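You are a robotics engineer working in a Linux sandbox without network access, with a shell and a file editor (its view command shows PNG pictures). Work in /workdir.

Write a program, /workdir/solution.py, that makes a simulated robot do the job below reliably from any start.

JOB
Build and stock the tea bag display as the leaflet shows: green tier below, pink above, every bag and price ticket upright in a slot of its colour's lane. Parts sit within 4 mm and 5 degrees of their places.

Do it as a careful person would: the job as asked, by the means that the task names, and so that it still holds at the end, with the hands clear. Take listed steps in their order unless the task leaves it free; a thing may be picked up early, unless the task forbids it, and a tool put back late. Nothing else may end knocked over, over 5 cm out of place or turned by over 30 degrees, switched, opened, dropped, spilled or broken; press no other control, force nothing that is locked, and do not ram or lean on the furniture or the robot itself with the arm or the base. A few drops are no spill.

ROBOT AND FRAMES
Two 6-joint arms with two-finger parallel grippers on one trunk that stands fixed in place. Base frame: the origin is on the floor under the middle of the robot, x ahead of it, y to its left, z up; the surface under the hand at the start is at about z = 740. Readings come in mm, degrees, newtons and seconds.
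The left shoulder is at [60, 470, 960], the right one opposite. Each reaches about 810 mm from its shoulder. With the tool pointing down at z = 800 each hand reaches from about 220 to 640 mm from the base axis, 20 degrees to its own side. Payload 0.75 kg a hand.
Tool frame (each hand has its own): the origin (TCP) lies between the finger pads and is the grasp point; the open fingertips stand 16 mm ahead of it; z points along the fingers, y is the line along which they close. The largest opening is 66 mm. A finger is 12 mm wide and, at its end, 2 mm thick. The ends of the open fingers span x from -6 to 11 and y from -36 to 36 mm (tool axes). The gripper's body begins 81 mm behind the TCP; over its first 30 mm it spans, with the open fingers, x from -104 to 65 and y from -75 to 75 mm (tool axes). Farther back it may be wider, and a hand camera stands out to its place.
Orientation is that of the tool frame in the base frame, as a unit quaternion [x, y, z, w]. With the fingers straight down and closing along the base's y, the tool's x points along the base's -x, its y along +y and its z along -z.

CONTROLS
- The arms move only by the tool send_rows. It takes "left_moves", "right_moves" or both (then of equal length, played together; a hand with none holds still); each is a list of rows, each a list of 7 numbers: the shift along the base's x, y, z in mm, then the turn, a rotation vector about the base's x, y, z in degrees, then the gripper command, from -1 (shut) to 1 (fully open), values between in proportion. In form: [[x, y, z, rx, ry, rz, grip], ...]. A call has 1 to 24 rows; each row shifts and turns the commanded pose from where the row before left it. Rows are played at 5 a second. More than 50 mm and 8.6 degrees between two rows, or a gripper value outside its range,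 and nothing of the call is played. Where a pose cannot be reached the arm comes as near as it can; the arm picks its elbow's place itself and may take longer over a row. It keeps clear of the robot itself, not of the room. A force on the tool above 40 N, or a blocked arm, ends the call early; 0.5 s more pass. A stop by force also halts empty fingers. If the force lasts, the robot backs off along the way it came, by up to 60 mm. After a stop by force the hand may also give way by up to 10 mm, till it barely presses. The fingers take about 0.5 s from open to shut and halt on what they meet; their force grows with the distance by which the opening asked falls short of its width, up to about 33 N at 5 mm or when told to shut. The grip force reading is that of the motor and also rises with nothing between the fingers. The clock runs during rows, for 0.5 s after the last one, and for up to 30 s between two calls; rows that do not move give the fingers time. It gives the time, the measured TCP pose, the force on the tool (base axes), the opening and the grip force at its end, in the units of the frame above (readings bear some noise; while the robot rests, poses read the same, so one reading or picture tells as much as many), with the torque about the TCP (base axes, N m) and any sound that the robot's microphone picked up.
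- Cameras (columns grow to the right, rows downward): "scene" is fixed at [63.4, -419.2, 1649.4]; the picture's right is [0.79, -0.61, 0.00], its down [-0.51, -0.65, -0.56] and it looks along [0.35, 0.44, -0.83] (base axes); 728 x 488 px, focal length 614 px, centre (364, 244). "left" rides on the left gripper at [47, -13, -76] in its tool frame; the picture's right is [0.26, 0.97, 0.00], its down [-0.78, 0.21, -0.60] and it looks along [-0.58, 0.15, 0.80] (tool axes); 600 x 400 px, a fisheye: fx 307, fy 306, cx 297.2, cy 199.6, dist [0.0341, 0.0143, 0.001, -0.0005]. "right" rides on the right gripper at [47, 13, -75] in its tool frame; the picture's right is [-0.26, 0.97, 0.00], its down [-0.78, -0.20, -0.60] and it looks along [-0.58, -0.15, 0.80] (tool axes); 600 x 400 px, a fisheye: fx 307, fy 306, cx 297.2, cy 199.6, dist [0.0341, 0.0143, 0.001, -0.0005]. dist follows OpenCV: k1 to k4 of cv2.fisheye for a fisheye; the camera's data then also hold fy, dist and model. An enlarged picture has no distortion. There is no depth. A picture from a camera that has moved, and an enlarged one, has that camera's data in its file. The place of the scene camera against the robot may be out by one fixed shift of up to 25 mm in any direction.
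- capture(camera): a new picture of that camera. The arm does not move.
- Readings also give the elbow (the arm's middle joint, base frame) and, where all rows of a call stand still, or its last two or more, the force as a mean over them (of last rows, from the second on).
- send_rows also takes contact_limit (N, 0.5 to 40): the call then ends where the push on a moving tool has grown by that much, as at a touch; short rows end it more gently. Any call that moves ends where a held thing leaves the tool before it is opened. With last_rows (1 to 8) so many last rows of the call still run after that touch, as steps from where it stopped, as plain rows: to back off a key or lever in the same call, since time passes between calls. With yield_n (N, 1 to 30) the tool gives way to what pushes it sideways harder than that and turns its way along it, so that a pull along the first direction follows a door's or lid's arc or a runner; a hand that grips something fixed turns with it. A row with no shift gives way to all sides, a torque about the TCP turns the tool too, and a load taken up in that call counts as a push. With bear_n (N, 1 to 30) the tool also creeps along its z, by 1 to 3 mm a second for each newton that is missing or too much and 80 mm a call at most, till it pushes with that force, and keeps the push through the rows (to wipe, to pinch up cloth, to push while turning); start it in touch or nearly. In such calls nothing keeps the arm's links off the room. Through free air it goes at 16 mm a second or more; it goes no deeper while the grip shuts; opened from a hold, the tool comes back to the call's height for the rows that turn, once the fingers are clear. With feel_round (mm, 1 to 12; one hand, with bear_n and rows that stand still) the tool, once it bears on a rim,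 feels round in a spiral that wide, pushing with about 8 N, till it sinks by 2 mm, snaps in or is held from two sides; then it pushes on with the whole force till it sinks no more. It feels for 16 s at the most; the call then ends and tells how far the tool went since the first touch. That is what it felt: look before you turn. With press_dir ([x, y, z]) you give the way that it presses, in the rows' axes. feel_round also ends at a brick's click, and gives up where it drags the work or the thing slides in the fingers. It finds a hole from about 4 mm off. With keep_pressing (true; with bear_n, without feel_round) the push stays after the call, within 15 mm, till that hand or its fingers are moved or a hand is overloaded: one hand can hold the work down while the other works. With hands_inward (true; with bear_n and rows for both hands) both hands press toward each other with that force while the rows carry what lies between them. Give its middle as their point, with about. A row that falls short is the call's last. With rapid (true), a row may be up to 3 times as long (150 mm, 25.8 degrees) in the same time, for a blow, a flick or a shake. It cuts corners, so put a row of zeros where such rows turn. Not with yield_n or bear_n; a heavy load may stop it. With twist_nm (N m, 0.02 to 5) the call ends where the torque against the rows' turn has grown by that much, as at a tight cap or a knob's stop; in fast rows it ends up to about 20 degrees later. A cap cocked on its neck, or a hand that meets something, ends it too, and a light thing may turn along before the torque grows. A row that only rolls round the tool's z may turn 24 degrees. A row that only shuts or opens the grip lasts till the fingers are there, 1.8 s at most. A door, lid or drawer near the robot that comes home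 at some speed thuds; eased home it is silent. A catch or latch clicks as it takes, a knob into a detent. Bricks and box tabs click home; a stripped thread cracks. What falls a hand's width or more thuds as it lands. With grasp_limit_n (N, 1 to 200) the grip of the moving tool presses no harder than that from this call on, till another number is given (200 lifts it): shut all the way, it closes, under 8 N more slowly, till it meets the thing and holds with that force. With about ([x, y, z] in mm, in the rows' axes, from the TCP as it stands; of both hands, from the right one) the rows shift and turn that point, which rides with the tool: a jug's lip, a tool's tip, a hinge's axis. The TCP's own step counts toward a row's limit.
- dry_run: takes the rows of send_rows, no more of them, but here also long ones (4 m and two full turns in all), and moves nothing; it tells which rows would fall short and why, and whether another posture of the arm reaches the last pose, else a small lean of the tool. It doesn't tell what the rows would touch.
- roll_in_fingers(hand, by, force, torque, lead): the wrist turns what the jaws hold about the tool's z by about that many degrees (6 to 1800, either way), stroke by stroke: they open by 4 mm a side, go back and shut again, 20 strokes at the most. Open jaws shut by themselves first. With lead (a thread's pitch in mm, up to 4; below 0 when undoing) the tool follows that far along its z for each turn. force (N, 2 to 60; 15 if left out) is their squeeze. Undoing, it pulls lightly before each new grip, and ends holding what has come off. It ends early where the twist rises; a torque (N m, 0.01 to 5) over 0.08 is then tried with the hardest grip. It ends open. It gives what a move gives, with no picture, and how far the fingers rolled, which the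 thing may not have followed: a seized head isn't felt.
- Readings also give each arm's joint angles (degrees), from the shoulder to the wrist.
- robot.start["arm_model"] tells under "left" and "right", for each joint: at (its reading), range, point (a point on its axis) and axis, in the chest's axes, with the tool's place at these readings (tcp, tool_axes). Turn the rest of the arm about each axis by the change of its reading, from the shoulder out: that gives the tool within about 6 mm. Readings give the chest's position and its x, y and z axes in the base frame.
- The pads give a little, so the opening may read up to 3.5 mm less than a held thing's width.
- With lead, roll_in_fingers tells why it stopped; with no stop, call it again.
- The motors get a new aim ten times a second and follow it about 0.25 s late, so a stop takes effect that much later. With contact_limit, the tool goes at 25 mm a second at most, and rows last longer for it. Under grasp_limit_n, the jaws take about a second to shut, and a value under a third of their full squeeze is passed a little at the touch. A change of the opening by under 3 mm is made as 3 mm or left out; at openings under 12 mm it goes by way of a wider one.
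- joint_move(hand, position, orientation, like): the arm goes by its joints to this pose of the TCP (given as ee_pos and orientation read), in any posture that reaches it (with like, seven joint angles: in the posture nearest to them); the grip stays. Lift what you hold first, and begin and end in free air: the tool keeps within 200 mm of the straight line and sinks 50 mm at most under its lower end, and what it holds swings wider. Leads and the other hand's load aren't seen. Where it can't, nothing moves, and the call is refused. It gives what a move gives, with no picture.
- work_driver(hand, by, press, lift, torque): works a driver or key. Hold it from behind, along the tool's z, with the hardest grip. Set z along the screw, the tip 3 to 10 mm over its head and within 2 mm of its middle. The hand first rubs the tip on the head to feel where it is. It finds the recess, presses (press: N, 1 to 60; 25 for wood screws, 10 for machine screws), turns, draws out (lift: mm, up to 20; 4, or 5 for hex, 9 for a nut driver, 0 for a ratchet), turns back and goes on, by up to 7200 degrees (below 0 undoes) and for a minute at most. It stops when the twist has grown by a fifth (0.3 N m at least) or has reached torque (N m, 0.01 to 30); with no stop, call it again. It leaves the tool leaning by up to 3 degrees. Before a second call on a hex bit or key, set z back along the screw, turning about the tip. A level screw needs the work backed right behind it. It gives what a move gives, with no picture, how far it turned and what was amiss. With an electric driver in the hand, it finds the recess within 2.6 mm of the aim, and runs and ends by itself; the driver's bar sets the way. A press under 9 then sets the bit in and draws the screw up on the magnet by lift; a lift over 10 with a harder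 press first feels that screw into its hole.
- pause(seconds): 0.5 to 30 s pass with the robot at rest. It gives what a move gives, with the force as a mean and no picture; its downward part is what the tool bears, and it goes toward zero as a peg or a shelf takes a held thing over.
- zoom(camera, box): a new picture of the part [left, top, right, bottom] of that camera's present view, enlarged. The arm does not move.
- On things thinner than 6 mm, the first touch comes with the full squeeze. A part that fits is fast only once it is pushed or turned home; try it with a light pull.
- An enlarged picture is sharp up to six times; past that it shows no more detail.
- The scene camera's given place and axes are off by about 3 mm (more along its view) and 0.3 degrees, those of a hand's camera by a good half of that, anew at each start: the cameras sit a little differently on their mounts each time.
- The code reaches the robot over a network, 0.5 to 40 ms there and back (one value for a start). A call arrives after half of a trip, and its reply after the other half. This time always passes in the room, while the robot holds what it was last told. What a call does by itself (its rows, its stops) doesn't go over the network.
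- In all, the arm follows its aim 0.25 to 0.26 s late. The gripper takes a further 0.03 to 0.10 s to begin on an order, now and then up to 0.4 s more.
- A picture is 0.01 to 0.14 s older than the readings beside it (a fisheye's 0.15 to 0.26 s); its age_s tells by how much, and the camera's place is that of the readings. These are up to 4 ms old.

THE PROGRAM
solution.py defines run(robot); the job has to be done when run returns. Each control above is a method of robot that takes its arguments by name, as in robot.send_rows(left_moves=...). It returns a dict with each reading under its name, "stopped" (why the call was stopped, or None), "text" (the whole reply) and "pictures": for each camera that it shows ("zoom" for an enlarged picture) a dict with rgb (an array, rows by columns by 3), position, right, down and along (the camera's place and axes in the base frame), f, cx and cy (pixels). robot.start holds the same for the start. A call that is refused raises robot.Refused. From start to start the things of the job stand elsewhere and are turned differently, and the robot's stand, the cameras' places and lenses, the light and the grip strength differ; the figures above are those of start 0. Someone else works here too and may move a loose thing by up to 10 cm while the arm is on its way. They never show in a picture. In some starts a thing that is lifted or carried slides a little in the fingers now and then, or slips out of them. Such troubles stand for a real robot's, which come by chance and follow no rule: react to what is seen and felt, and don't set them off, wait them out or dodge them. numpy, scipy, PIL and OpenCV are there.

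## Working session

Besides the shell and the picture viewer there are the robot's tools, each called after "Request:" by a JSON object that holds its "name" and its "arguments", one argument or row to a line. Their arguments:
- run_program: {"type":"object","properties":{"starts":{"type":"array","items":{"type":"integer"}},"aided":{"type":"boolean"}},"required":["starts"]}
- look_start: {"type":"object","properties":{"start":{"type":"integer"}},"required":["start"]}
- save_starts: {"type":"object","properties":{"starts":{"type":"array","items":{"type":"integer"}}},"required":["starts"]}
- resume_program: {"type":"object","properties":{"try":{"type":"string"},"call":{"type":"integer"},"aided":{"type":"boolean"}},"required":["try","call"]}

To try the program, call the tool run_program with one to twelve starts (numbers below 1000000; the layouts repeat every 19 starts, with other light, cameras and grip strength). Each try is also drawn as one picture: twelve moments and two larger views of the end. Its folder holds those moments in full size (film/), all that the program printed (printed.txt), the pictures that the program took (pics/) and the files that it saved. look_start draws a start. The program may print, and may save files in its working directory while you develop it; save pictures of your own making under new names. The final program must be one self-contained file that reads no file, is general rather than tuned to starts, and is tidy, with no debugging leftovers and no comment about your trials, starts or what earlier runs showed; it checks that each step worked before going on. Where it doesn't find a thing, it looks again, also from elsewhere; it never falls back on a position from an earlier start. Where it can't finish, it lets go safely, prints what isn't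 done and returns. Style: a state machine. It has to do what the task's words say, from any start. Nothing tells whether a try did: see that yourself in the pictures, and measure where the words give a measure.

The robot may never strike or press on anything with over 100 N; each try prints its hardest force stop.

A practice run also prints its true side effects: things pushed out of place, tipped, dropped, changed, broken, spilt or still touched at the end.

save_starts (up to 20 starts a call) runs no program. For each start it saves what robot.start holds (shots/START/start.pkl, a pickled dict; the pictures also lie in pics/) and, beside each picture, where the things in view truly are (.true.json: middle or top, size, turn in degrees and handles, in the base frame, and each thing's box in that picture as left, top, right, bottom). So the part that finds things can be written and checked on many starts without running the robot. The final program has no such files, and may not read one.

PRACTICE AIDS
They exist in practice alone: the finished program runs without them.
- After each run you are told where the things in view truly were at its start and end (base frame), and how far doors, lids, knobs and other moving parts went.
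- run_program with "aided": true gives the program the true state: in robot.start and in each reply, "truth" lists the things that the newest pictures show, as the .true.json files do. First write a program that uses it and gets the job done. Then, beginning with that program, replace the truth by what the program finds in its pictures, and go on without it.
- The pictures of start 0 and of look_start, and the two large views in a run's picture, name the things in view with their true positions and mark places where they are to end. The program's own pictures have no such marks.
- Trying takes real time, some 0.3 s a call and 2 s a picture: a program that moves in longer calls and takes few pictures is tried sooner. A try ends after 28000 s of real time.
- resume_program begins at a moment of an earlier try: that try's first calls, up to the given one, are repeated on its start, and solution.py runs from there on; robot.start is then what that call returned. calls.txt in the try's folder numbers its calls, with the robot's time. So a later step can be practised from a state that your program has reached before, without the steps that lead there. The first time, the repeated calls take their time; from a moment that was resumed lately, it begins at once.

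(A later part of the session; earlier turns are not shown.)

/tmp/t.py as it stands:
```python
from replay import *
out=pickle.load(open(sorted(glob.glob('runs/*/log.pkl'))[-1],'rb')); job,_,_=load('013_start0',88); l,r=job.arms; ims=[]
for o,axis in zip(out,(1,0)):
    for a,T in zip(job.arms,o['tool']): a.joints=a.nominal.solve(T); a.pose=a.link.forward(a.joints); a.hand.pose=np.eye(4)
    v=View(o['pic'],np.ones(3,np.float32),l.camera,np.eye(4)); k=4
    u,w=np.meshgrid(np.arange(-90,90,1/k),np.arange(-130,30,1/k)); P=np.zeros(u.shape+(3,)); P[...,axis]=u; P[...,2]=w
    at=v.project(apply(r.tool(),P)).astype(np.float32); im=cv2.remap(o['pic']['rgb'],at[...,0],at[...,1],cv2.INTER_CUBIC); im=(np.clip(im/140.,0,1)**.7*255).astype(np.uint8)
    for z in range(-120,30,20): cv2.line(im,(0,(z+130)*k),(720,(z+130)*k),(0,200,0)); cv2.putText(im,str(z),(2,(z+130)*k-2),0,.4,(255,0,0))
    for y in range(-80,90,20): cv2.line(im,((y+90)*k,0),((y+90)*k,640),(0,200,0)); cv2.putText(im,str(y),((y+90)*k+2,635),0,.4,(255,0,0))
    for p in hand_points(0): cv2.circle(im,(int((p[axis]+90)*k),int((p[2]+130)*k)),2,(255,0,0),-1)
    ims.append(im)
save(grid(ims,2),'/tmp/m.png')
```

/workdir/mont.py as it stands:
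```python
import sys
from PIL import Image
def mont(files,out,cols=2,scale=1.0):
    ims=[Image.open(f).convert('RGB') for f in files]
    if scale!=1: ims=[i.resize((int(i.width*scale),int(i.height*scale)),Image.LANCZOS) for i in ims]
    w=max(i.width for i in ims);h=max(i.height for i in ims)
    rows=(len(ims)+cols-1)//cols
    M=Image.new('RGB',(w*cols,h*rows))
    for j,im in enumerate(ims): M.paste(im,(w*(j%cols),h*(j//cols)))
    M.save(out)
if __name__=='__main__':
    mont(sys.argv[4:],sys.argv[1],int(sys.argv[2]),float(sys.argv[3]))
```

Request:
{"name": "run_program", "arguments": {
  "starts": [0]
}}

```text
start 0: the program ran to its end; ended at 13 s after 8 calls; force stops 0; side effects: none; picture: runs/016_start0/film.png
truly, at the start (base frame, mm): green rack tier middle [539.0, 53.0, 761.0], turned -88.0 degrees; pink rack tier middle [365.0, 39.0, 761.0], turned -91.0 degrees; yellow-tagged tea bag middle [355.0, 312.0, 799.0], turned -90.0 degrees; red-tagged tea bag middle [401.0, 312.0, 799.0], turned -90.0 degrees; blue-tagged tea bag middle [447.0, 312.0, 799.0], turned -90.0 degrees; blue-tagged tea bag middle [493.0, 312.0, 799.0], turned -90.0 degrees; yellow-tagged tea bag middle [539.0, 312.0, 799.0], turned -90.0 degrees; red-tagged tea bag middle [585.0, 312.0, 799.0], turned -90.0 degrees; red-tagged tea bag middle [310.0, -192.0, 799.0], turned -91.0 degrees; blue-tagged tea bag middle [356.0, -193.0, 799.0], turned -91.0 degrees; yellow-tagged tea bag middle [402.0, -193.0, 799.0], turned -91.0 degrees; red-tagged tea bag middle [448.0, -194.0, 799.0], turned -91.0 degrees; yellow-tagged tea bag middle [494.0, -195.0, 799.0], turned -91.0 degrees; blue-tagged tea bag middle [540.0, -195.0, 799.0], turned -91.0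 degrees; rack post middle [378.0, -319.0, 815.0], turned -58.0 degrees; rack post middle [418.0, -294.0, 815.0], turned -58.0 degrees
truly, at the end (base frame, mm): green rack tier middle [539.0, 53.0, 761.0], turned -88.0 degrees; pink rack tier middle [365.0, 39.0, 761.0], turned -91.0 degrees; yellow-tagged tea bag middle [355.0, 312.0, 799.0], turned -90.0 degrees; red-tagged tea bag middle [401.0, 312.0, 799.0], turned -90.0 degrees; blue-tagged tea bag middle [447.0, 312.0, 799.0], turned -90.0 degrees; blue-tagged tea bag middle [493.0, 312.0, 799.0], turned -90.0 degrees; yellow-tagged tea bag middle [539.0, 312.0, 799.0], turned -90.0 degrees; red-tagged tea bag middle [585.0, 312.0, 799.0], turned -90.0 degrees; red-tagged tea bag middle [310.0, -192.0, 799.0], turned -91.0 degrees; blue-tagged tea bag middle [356.0, -193.0, 799.0], turned -91.0 degrees; yellow-tagged tea bag middle [402.0, -193.0, 799.0], turned -91.0 degrees; red-tagged tea bag middle [448.0, -194.0, 799.0], turned -91.0 degrees; yellow-tagged tea bag middle [494.0, -195.0, 799.0], turned -91.0 degrees; blue-tagged tea bag middle [540.0, -195.0, 799.0], turned -91.0 degrees; rack post middle [378.0, -319.0, 815.0], turned -58.0 degrees; rack post middle [418.0, -294.0, 815.0], turned -58.0 degrees
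```

```bash
cd /workdir && ./py /tmp/t.py
```

```text
(no output)
```

View /tmp/m.png

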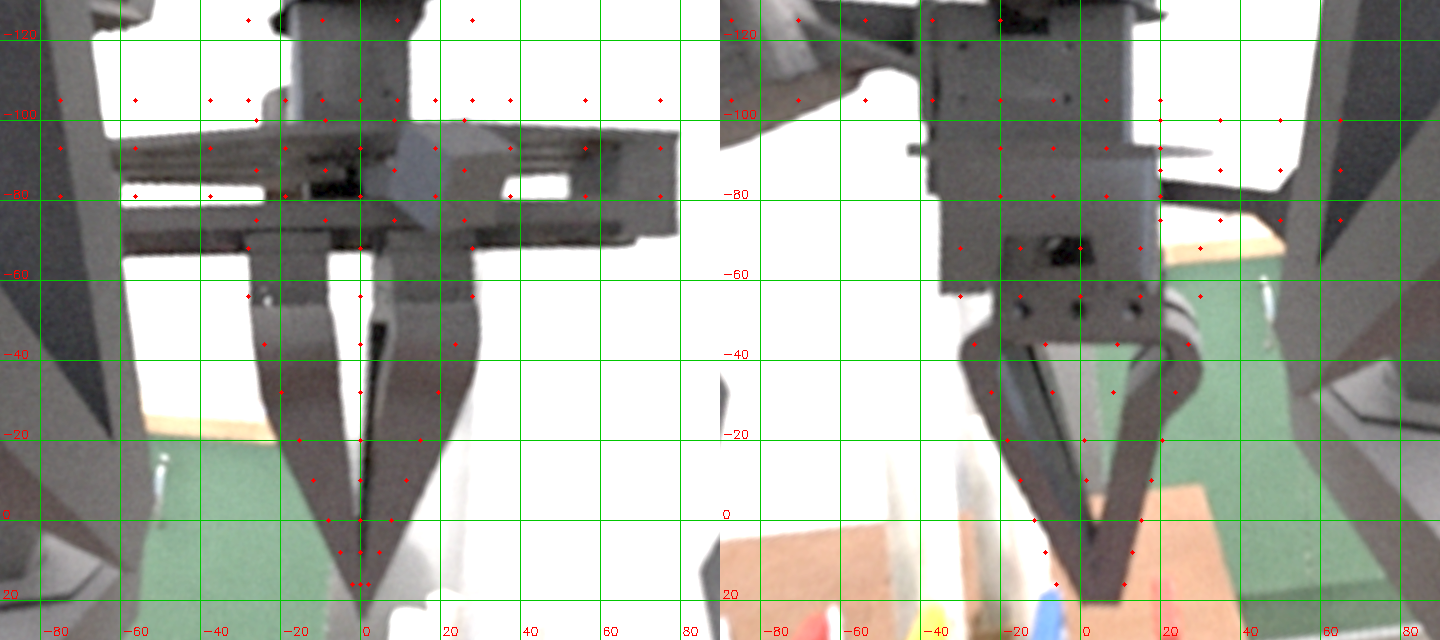

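```bash
cd /workdir && python3 mont.py /tmp/m.png 2 1 runs/013_start0/L0{65,67,68,50,57,63}.jpg
```

```text
(no output)
```

View /tmp/m.png

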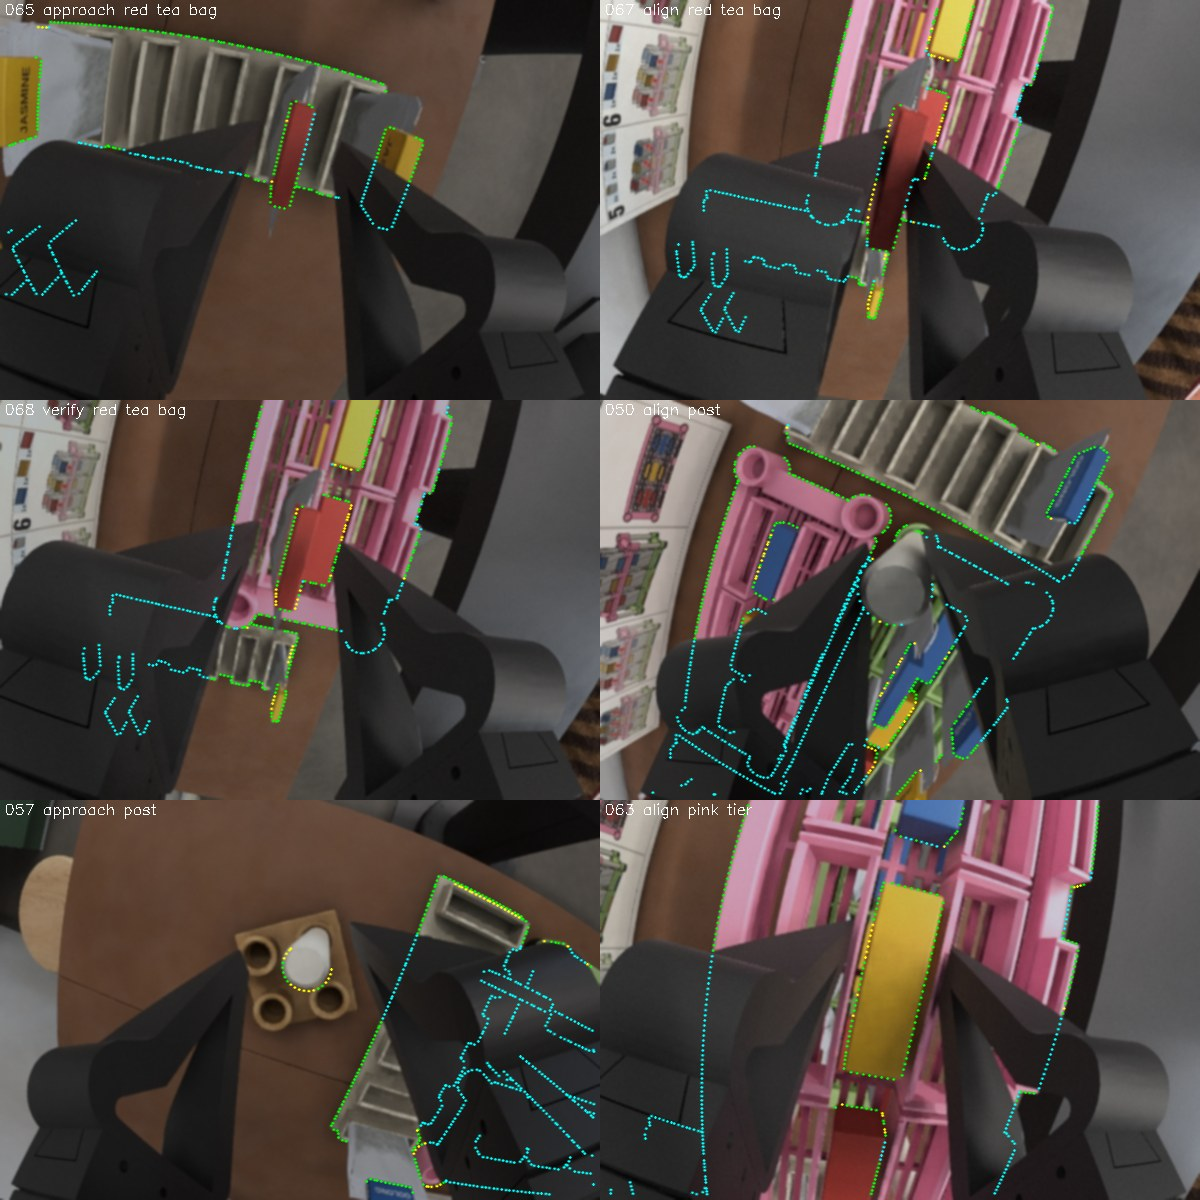

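```bash
cd /workdir; ls; wc -l src/*.py; cat build.sh; cat py
```

```text
__pycache__
brief.py
build.sh
dbg.py
dev.py
exp1.py
exp2.py
exp3.py
geo_poses.pkl
geo_poses2.pkl
geofit.py
mock.py
mont.py
o1.txt
o2.txt
old
pics
py
replay.py
runs
shots
solution.py
src
start0
t_cal.py
t_col.py
t_col2.py
t_dims.py
t_err.py
t_fr.py
t_fr2.py
t_fr3.py
t_geo.py
t_geo2.py
t_kin.py
t_lag.py
t_leaf.py
t_rect.py
   76 src/a_base.py
  465 src/b_vision.py
  188 src/c_parts.py
  240 src/d_arm.py
  149 src/e_plan.py
  103 src/f_sight.py
  283 src/g_job.py
 1504 total
#!/bin/bash
# build.sh [extra files]: concatenates src/*.py (+ extras) into solution.py
cd /workdir; cat src/*.py "$@" > solution.py; python3 -m py_compile solution.py && wc -l solution.py
#!/bin/bash
rm -f /tmp/m.png; cd /workdir; PYTHONPATH=/workdir:$PYTHONPATH python3 "$@"
```

```bash
cd /workdir; cat src/a_base.py src/b_vision.py
```

```text
"""Builds and stocks the two-tier tea bag display with a two-armed robot."""
import collections
import functools
import itertools
from dataclasses import dataclass

import cv2
import numpy as np
from scipy.optimize import linear_sum_assignment
from scipy.spatial.transform import Rotation

UP = np.array([0.0, 0.0, 1.0])
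HANDS = ("left", "right")


# ---------------------------------------------------------------- poses

def turn(axis, degrees):
    return Rotation.from_euler(axis, degrees, degrees=True).as_matrix()


def from_rotvec(degrees):
    return Rotation.from_rotvec(degrees, degrees=True).as_matrix()


def rotvec(rot):
    return Rotation.from_matrix(rot).as_rotvec(degrees=True)


def pose(place=(0, 0, 0), rot=None):
    out = np.eye(4)
    out[:3, 3] = place
    if rot is not None:
        out[:3, :3] = rot
    return out


def flat_pose(x, y, z, yaw):
    return pose((x, y, z), turn("z", yaw))


def inverse(a):
    return pose(-a[:3, :3].T @ a[:3, 3], a[:3, :3].T)


def apply(a, points):
    return np.asarray(points, float) @ a[:3, :3].T + a[:3, 3]


def shifted(a, by):
    return pose(a[:3, 3] + np.asarray(by, float), a[:3, :3])


def gap(a, b):
    """Shift (mm) and turn (degrees) that lead from pose a to pose b, in base axes."""
    return np.r_[b[:3, 3] - a[:3, 3], rotvec(b[:3, :3] @ a[:3, :3].T)]


def moved(a, step):
    return pose(a[:3, 3] + step[:3], from_rotvec(step[3:]) @ a[:3, :3])


def yaw_of(a):
    return float(np.degrees(np.arctan2(a[1, 0] - a[0, 1], a[0, 0] + a[1, 1])))


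def lean_of(a):
    return float(np.degrees(np.arccos(np.clip(a[2, 2], -1, 1))))


def norm(v):
    return float(np.linalg.norm(v))


def unit(v):
    return np.asarray(v, float) / norm(v)


# ---------------------------------------------------------------- pictures

# Each material covers a short stretch of the (r, g) chromaticity plane.
HUES = {
    "pink": ((0.385, 0.285), (0.505, 0.210)),
    "green": ((0.336, 0.385), (0.335, 0.460)),
    "red": ((0.540, 0.235), (0.700, 0.160)),
    "yellow": ((0.425, 0.405), (0.550, 0.390)),
    "blue": ((0.250, 0.315), (0.150, 0.300)),
    "brown": ((0.415, 0.324), (0.480, 0.316)),
    "white": ((0.325, 0.328), (0.360, 0.338)),
}
MATERIALS = list(HUES) + ["black", "hidden"]
BLACK, HIDDEN = MATERIALS.index("black"), MATERIALS.index("hidden")
WHITE, BROWN = MATERIALS.index("white"), MATERIALS.index("brown")


def hue_table():
    grid = np.stack(np.meshgrid(*[np.arange(256) / 320] * 2, indexing="ij"), -1)
    far = []
    for a, b in HUES.values():
        a, along = np.array(a), np.subtract(b, a)
        t = np.clip((grid - a) @ along / (along @ along), 0, 1)
        far.append((((grid - a - t[..., None] * along) * (1, 1.5)) ** 2).sum(-1))
    far = np.stack(far, -1)
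    weight = np.exp(-(far - far.min(-1, keepdims=True)) / (2 * 0.022 ** 2))
    return (weight / weight.sum(-1, keepdims=True)).astype(np.float32)


HUE_TABLE = hue_table()


def white_balance(rgb):
    """Channel gains that make the room's grey surfaces neutral."""
    x = cv2.blur(rgb.astype(np.float32), (5, 5))[::3, ::3].reshape(-1, 3)
    x = x[(x.min(1) > 40) & (x.max(1) < 240)]
    cast, centre = np.log(x[:, [0, 2]] / x[:, [1]]), np.zeros(2)
    for reach in (0.25, 0.15, 0.1, 0.06, 0.06):
        near = cast[np.linalg.norm(cast - centre, axis=1) < reach]
        if len(near):
            centre = np.median(near, 0)
    return np.exp([-centre[0], 0, -centre[1]]).astype(np.float32)


def camera_pose(picture):
    axes = np.column_stack([picture[k] for k in ("right", "down", "along")])
    return pose(picture["position"], Rotation.from_matrix(axes).as_matrix())


class View:
    """One picture, taken by a camera that rides on the body `mount` at `local`."""

    def __init__(self, picture, gains, mount, local):
        self.mount, self.local = mount, local
        self.focal = np.array([picture["f"], picture.get("fy", picture["f"])])
        self.centre = np.array([picture["cx"], picture["cy"]]) - 0.5
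        self.dist = picture["dist"] if picture.get("model") == "fisheye" else None
        self.image = cv2.GaussianBlur(picture["rgb"].astype(np.float32) * gains, (0, 0), 0.7)
        self.size = np.array(self.image.shape[1::-1])
        total = self.image.sum(2) + 1e-3
        index = np.clip(self.image[..., :2] / total[..., None] * 320 + 0.5, 0, 255).astype(int)
        share = HUE_TABLE[index[..., 0], index[..., 1]]
        browns = total[share[..., BROWN] > 0.6]
        self.light = float(np.median(browns)) if len(browns) > 500 else float(np.mean(total)) * 0.7
        bright = np.clip((total / self.light - 0.85) / 0.35, 0, 1)
        lit = np.clip((total / self.light - 0.15) / 0.15, 0, 1)
        share *= lit[..., None]
        black = share[..., WHITE] * (1 - bright) + 1 - lit
        share[..., WHITE] *= bright
        self.share = np.dstack([share, black])

    def pose(self):
        return self.mount.world() @ self.local

    def pixels(self, points):
        """Pixels of points given in the camera's frame."""
        if self.dist is None:
            flat = points[..., :2] / np.maximum(points[..., 2:], 1e-3)
        else:
            side = np.linalg.norm(points[..., :2], axis=-1, keepdims=True) + 1e-9
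            angle = np.arctan2(side, points[..., 2:])
            flat = points[..., :2] / side * self._bend(angle)
        return flat * self.focal + self.centre

    def _bend(self, angle):
        return angle * np.polyval([*self.dist[::-1], 1], angle ** 2)

    def project(self, points):
        return self.pixels(apply(inverse(self.pose()), points))

    def rays(self, pixels):
        """Unit directions, in base axes, through pixels."""
        flat = (np.asarray(pixels, float) - self.centre) / self.focal
        side = np.linalg.norm(flat, axis=-1, keepdims=True) + 1e-9
        angle = np.arctan(side)
        if self.dist is not None:
            for _ in range(6):
                angle = angle * side / self._bend(angle)
        return np.concatenate([flat / side * np.sin(angle), np.cos(angle)], -1) @ self.pose()[:3, :3].T

    def on_level(self, pixels, height):
        rays, eye = self.rays(pixels), self.pose()[:3, 3]
        return eye + rays * ((height - eye[2]) / np.minimum(rays[..., 2:], -1e-3))

    def holds(self, pixels, margin=2):
        return ((pixels > margin) & (pixels < self.size - 1 - margin)).all(-1)

    def may_show(self, body):
        to_body = apply(body.world(), body.shape.middle) - self.pose()[:3, 3]
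        middle, corner = self.rays([self.size / 2, (0, 0)])
        half_view = np.arccos(middle @ corner) + np.arcsin(min(body.shape.radius / norm(to_body), 1))
        return np.arccos(middle @ unit(to_body)) < half_view

    def share_at(self, pixels, material):
        """How much each pixel looks like its material (nothing outside the picture)."""
        at = np.clip(np.rint(pixels), 0, self.size - 1).astype(int)
        return self.share[at[..., 1], at[..., 0], material] * self.holds(pixels, 0)


# ---------------------------------------------------------------- solids

class Shape:
    """A rigid shape of boxes and of cylinders along its z, each of one material.

    A primitive whose `sharp` is False hides what is behind it but offers no edges.
    """

    def __init__(self, spacing=2.0):
        self.spacing = spacing
        self.boxes, self.cylinders, self._rims = [], [], []

    def box(self, xs, ys, zs, material, sharp=True):
        low, high = np.sort(np.array([xs, ys, zs], float), axis=1).T
        material = MATERIALS.index(material)
        self.boxes.append((*low, *high, material))
        for axis in range(3 if sharp else 0):
            a, b = np.eye(3)[[(axis + 1) % 3, (axis + 2) % 3]]
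            along = np.eye(3)[axis]
            for first in (a, -a):
                for second in (b, -b):
                    edge = (low + high) / 2 + (first + second) * (high - low) / 2
                    points = edge + self._marks(high[axis] - low[axis])[:, None] * along
                    self._rim(points, first, second, material)
        return self

    def cylinder(self, x, y, radius, zs, material, sharp=True):
        material = MATERIALS.index(material)
        self.cylinders.append((x, y, radius, *zs, material, sharp))
        if sharp:
            angle = np.linspace(0, 2 * np.pi, int(2 * np.pi * radius / self.spacing), endpoint=False)
            out = np.column_stack([np.cos(angle), np.sin(angle), 0 * angle])
            for z, face in zip(zs, (-UP, UP)):
                self._rim(out * radius + (x, y, z), out, face, material)
        return self

    def _marks(self, length):
        count = int(round((length - 2) / self.spacing))
        return (np.arange(count) - (count - 1) / 2) * self.spacing

    def _rim(self, points, first, second, material):
        faces = [np.broadcast_to(f, points.shape) for f in (first, second)]
        self._rims.append(np.column_stack([points, *faces, np.full(len(points), material)]))

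    def done(self):
        self.boxes = np.array(self.boxes).reshape(-1, 7)
        self.cylinders = np.array(self.cylinders, float).reshape(-1, 7)
        self.rims = np.concatenate(self._rims + [np.zeros((0, 10))])
        c = self.cylinders
        self.lows = np.vstack([self.boxes[:, :3], np.column_stack([c[:, :2] - c[:, 2:3], c[:, 3]])])
        self.highs = np.vstack([self.boxes[:, 3:6], np.column_stack([c[:, :2] + c[:, 2:3], c[:, 4]])])
        self.low, self.high = self.lows.min(0), self.highs.max(0)
        self.middle, self.radius = (self.low + self.high) / 2, norm(self.high - self.low) / 2
        self.materials = np.r_[self.boxes[:, 6], c[:, 5]].astype(int)
        return self

    def outline(self, eye):
        """Points, tangents, outward directions and materials of the outlines seen from eye."""
        points, first, second = self.rims[:, :3], self.rims[:, 3:6], self.rims[:, 6:9]
        keep = ((points - eye) * first).sum(1) * ((points - eye) * second).sum(1) < 0
        found = [np.column_stack([points, np.cross(first, second), first + second, self.rims[:, 9]])[keep]]
        for x, y, radius, z0, z1, material, sharp in self.cylinders:
            away = np.hypot(eye[0] - x, eye[1] - y)
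            heights = self._marks(z1 - z0) + (z0 + z1) / 2
            for sign in (1, -1) if sharp and away > radius else ():
                angle = np.arctan2(eye[1] - y, eye[0] - x) + sign * np.arccos(radius / away)
                out = np.array([np.cos(angle), np.sin(angle), 0])
                line = np.tile([*(out * radius + (x, y, 0)), *UP, *out, material], (len(heights), 1))
                line[:, 2] = heights
                found.append(line)
        return np.concatenate(found)

    def cast(self, eye, rays):
        """Distance to, and material of, the first hit of each ray (in the shape's frame)."""
        safe = np.where(np.abs(rays) < 1e-9, 1e-9, rays)[:, None]
        a, b = (self.lows - eye) / safe, (self.highs - eye) / safe
        enter, leave = np.minimum(a, b).max(2), np.maximum(a, b).min(2)
        if len(self.cylinders):
            n = len(self.boxes)
            off = eye[:2] - self.cylinders[:, :2]
            flat = (rays[:, :2] ** 2).sum(1)[:, None] + 1e-12
            half = rays[:, :2] @ off.T
            root = half ** 2 - flat * ((off ** 2).sum(1) - self.cylinders[:, 2] ** 2)
            width = np.sqrt(np.maximum(root, 0))
            enter[:, n:] = np.maximum(enter[:, n:], (-half - width) / flat)
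            leave[:, n:] = np.where(root > 0, np.minimum(leave[:, n:], (-half + width) / flat), -1)
        enter = np.where((enter < leave) & (enter > 0), enter, np.inf)
        return enter.min(1), self.materials[enter.argmin(1)]


class Body:
    """Something with an uncertain pose: a part, a hand or a camera. It may ride on a parent."""

    unknowns = 6

    def __init__(self, name, shape, place, parent=None):
        self.name, self.shape, self.pose, self.parent = name, shape, place, parent
        self.columns, self.found = None, True

    def world(self):
        return self.pose if self.parent is None else self.parent.world() @ self.pose

    def place(self):
        return self.world()[:3, 3]

    def follows(self, other):
        return self is other or (self.parent is not None and self.parent.follows(other))

    def state(self):
        return self.pose

    def set_state(self, state, step):
        self.pose = state @ pose(step[:3], from_rotvec(step[3:]))

    def own_twists(self):
        """The motion (speed of the base's origin, spin) that each unknown causes."""
        world = self.world()
        axes = np.radians(world[:3, :3].T)
        return np.block([[world[:3, :3].T, np.zeros((3, 3))], [np.cross(world[:3, 3], axes), axes]]).T

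    def twists(self, width):
        out = np.zeros((6, width)) if self.parent is None else self.parent.twists(width)
        out[:, self.columns] = self.own_twists()
        return out


def cast(bodies, eye, rays):
    """Distance, material and index of the body that each ray meets first."""
    depth = np.full(len(rays), np.inf)
    material, owner = np.full(len(rays), BROWN), np.full(len(rays), -1)
    for index, body in enumerate(bodies):
        world = body.world()
        to_middle = apply(world, body.shape.middle) - eye
        near = np.flatnonzero(to_middle @ to_middle - (rays @ to_middle) ** 2 < body.shape.radius ** 2)
        if len(near):
            hit, met = body.shape.cast(apply(inverse(world), eye), rays[near] @ world[:3, :3])
            first = hit < depth[near]
            depth[near[first]], material[near[first]], owner[near[first]] = hit[first], met[first], index
    return depth, material, owner


# ---------------------------------------------------------------- fitting shapes to pictures

class Edges:
    """The colour edges that one body should show in one view, and where they were found."""

    def __init__(self, view, body, bodies, spacing=4.0):
        self.view, self.body = view, body
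        world, eye = body.world(), view.pose()[:3, 3]
        line = body.shape.outline(apply(inverse(world), eye))
        points = apply(world, line[:, :3])
        at = view.project(points)
        along = view.project(points + line[:, 3:6] @ world[:3, :3].T * 0.5) - at
        out = view.project(points + line[:, 6:9] @ world[:3, :3].T * 0.5) - at
        length = np.linalg.norm(along, axis=1) + 1e-9
        normal = along[:, ::-1] * (1, -1) / length[:, None]
        normal *= np.sign((normal * out).sum(1))[:, None]
        cover = np.cumsum(np.minimum(length * 2 * body.shape.spacing, spacing)) // spacing
        keep = np.flatnonzero(view.holds(at, 5) & (np.diff(cover, prepend=-1) > 0))
        sides = np.concatenate([at[keep] + normal[keep] * offset for offset in (-1.5, 2.5, -0.2)])
        depth, met, _ = (x.reshape(3, -1) for x in cast(bodies, eye, view.rays(sides)))
        material, far = line[keep, 9].astype(int), np.linalg.norm(points[keep] - eye, axis=1)
        seen = (met[0] == material) & (met[1] != material) & (met[1] < BLACK) & (depth[2] > far - 4)
        keep = keep[seen]
        self.points, self.normal, self.material = line[keep, :3], normal[keep], material[seen]
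        self.scale = view.focal[0] / float(np.median(far[seen])) if len(keep) else 1.0
        self.found = np.zeros((len(keep), 2))
        self.weight = np.zeros(len(keep))

    def predicted(self):
        return self.view.project(apply(self.body.world(), self.points))

    def contrast(self, at):
        """How clearly the material ends at the pixels `at`, going outward."""
        return (self.view.share_at(at - self.normal * 2, self.material)
                - self.view.share_at(at + self.normal * 2, self.material))

    def search(self, millimetres):
        self.reach = reach = int(np.clip(millimetres * self.scale, 3, 40))
        steps = np.arange(-reach, reach + 1)
        at = self.predicted() + steps[:, None, None] * self.normal
        score = self.contrast(at) * (1 - 0.5 * (steps[:, None] / reach) ** 2)
        best = score.argmax(0)
        rough = at[best, np.arange(len(best))]
        fine = np.arange(-3.5, 3.6, 0.5)
        grid = (rough + fine[:, None, None] * self.normal).astype(np.float32)
        colours = cv2.remap(self.view.image, grid[..., 0], grid[..., 1], cv2.INTER_LINEAR,
                            borderMode=cv2.BORDER_REPLICATE)
        slope = np.maximum((np.diff(colours, axis=0) * (colours[-2] - colours[1])).sum(2), 0)
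        slope = np.maximum(slope - 0.4 * slope.max(0), 0) + 1e-9
        self.found = rough + ((slope * (fine[1:, None] - 0.25)).sum(0) / slope.sum(0))[:, None] * self.normal
        clear = self.view.share_at(rough + self.normal * 3.5, BLACK) < 0.6
        self.weight = (self.contrast(rough) > 0.4) * clear * 1.0

    def misses(self):
        return ((self.predicted() - self.found) * self.normal).sum(1)

    def normal_equations(self, tightness):
        """Information about, and pull on, the body's motion against the camera."""
        points = apply(self.body.world(), self.points)
        at = self.view.project(points + np.vstack([np.zeros(3), np.eye(3) * 0.01])[:, None])
        misses = ((at[0] - self.found) * self.normal).sum(1)
        slope = ((at[1:] - at[0]) * self.normal).sum(2).T / 0.01
        slope = np.hstack([slope, np.cross(points, slope)])
        weight = self.weight / (1 + (misses / (self.reach * tightness)) ** 2) ** 2 / (1.2 + (0.5 * self.scale) ** 2)
        return slope.T @ (slope * weight[:, None]), slope.T @ (weight * misses)

    def tally(self):
        """How many points agree with the picture, of those that nothing dark hides."""
        good = (np.abs(self.misses()) < max(1.5, 0.6 * self.scale)) & (self.weight > 0)
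        at = self.predicted()
        dark = np.maximum(*(self.view.share_at(at + self.normal * side, BLACK) for side in (-2, 3.5))) > 0.6
        return np.array([good.sum(), (good | ~dark).sum()])


class Belief:
    """The poses of all bodies and their joint covariance (mm, degrees): an iterated Kalman filter."""

    def __init__(self):
        self.bodies, self.cov = [], np.zeros((0, 0))

    def add(self, body, spread):
        body.columns = np.arange(body.unknowns) + len(self.cov)
        self.cov = np.pad(self.cov, (0, body.unknowns))
        self.bodies.append(body)
        self.loosen(body, spread)
        return body

    def loosen(self, body, spread, pivot=None):
        """Adds doubt along and about the body's own axes; the turns are about the pivot."""
        root = np.diag(np.asarray(spread, float))
        if pivot is not None:
            root[:3, 3:] = np.cross(pivot, np.radians(root[3:, 3:])).T
        self.cov[np.ix_(body.columns, body.columns)] += root @ root.T

    def fade(self, body, keep):
        self.cov[body.columns] *= keep
        self.cov[:, body.columns] *= keep

    def put(self, body, place, parent, spread, pivot=None):
        body.pose, body.parent = place, parent
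        self.fade(body, 0.0)
        self.loosen(body, spread, pivot)

    def doubt(self, body, against, point):
        """Spread (mm, base axes) of a point that rides on one body, as seen from another."""
        twists = body.twists(len(self.cov)) - against.twists(len(self.cov))
        slope = twists[:3] + np.cross(twists[3:].T, point).T
        return np.sqrt(np.diag(slope @ self.cov @ slope.T))

    def solids(self):
        return [b for b in self.bodies if b.shape is not None and b.found]

    def snapshot(self):
        return [(b.state(), b.parent) for b in self.bodies], self.cov.copy()

    def restore(self, snapshot):
        states, cov = snapshot
        self.cov = cov.copy()
        for body, (state, parent) in zip(self.bodies, states):
            body.parent = parent
            body.set_state(state, np.zeros(body.unknowns))

    def fit(self, views, targets, reaches=(4, 2, 1), first_guess=None):
        """Lays the targets onto their edges in the views; returns each target's tally."""
        origins, width = [b.state() for b in self.bodies], len(self.cov)
        state = np.zeros(width) if first_guess is None else first_guess
        for reach in reaches:
            self._set(origins, state)
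            self.edges = [Edges(view, body, self.solids()) for view in views for body in targets
                          if view.may_show(body)]
            self.edges = [e for e in self.edges if len(e.points)]
            for edges in self.edges:
                edges.search(reach)
            for tightness in (0.6, 0.4, 0.3):
                information, pull = np.zeros((width, width)), np.zeros(width)
                for edges in self.edges:
                    twists = edges.body.twists(width) - edges.view.mount.twists(width)
                    square, slope = edges.normal_equations(tightness)
                    information += twists.T @ square @ twists
                    pull += twists.T @ slope
                used = np.flatnonzero(information.any(0))
                information = information[np.ix_(used, used)]
                gain = self.cov[:, used] @ np.linalg.inv(np.eye(len(used)) + information @ self.cov[np.ix_(used, used)])
                state = gain @ (information @ state[used] - pull[used])
                self._set(origins, state)
        self.cov = self.cov - gain @ information @ self.cov[used]
        self.cov = (self.cov + self.cov.T) / 2
        return {b: sum((e.tally() for e in self.edges if e.body is b), np.zeros(2, int)) for b in targets}

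    def _set(self, origins, state):
        for body, origin in zip(self.bodies, origins):
            body.set_state(origin, state[body.columns])

    def swing(self, view, targets, degrees):
        """A first guess for `fit`: the turn of the view's mount that lays the most edges in place."""
        edges = [e for e in (Edges(view, body, self.solids(), 9.0) for body in targets) if len(e.points)]
        camera, step = view.pose(), np.degrees(3 / view.focal[0])
        swings = np.arange(-int(degrees / step), int(degrees / step) + 1) * step
        pans = np.stack(np.meshgrid(swings, swings), -1).reshape(-1, 2)
        best, best_turn = 0.0, np.eye(3)
        for roll in np.arange(-int(degrees / 1.5), int(degrees / 1.5) + 1) * 1.5:
            turns = from_rotvec(np.column_stack([pans, np.full(len(pans), roll)]))
            score = np.zeros(len(pans))
            for e in edges:
                score += e.contrast(view.pixels(apply(inverse(camera) @ e.body.world(), e.points) @ turns)).sum(1)
            if score.max() > best:
                best, best_turn = score.max(), turns[score.argmax()]
        change = view.local @ pose(rot=best_turn) @ inverse(view.local)
        guess = np.zeros(len(self.cov))
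        guess[view.mount.columns] = np.r_[change[:3, 3], rotvec(change[:3, :3])]
        return guess


def candidates(views, marks, area, yaws, count=4, step=4.0):
    """Poses on the table where the views show the marks' materials, the best first.

    A mark is (x, y, z, materials, weight); area is (x from, x to, y from, y to).
    """
    border = int(max(np.hypot(m[0], m[1]) for m in marks) / step) + 2
    xs, ys = (np.arange(area[i] - border * step, area[i + 1] + border * step, step) for i in (0, 2))
    grid = np.stack(np.meshgrid(xs, ys, [TABLE_Z], indexing="ij"), -1)[:, :, 0]
    maps = {}
    for z, materials in {m[2:4] for m in marks}:
        shown, open_to_view = 0, 1e-3
        for view in views:
            at = view.project(grid + UP * z)
            shown = shown + sum(view.share_at(at, MATERIALS.index(m)) for m in materials)
            open_to_view = open_to_view + view.holds(at, 0) - view.share_at(at, BLACK)
        maps[z, materials] = shown / np.maximum(open_to_view, 0.7)
    rows, columns = len(xs) - 2 * border, len(ys) - 2 * border
    scores = np.zeros((len(yaws), rows, columns), np.float32)
    for score, yaw in zip(scores, yaws):
        rot = turn("z", yaw)[:2, :2]
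        for x, y, z, materials, weight in marks:
            i, j = np.rint(rot @ (x, y) / step).astype(int) + border
            score += weight * maps[z, materials][i:i + rows, j:j + columns]
    scores /= sum(max(m[4], 0) for m in marks)
    found = []
    for _ in range(count):
        k, i, j = np.unravel_index(scores.argmax(), scores.shape)
        found.append((float(scores[k, i, j]), flat_pose(xs[i + border], ys[j + border], TABLE_Z, yaws[k])))
        scores[:, max(i - 4, 0):i + 5, max(j - 4, 0):j + 5] = -1
    return found
```

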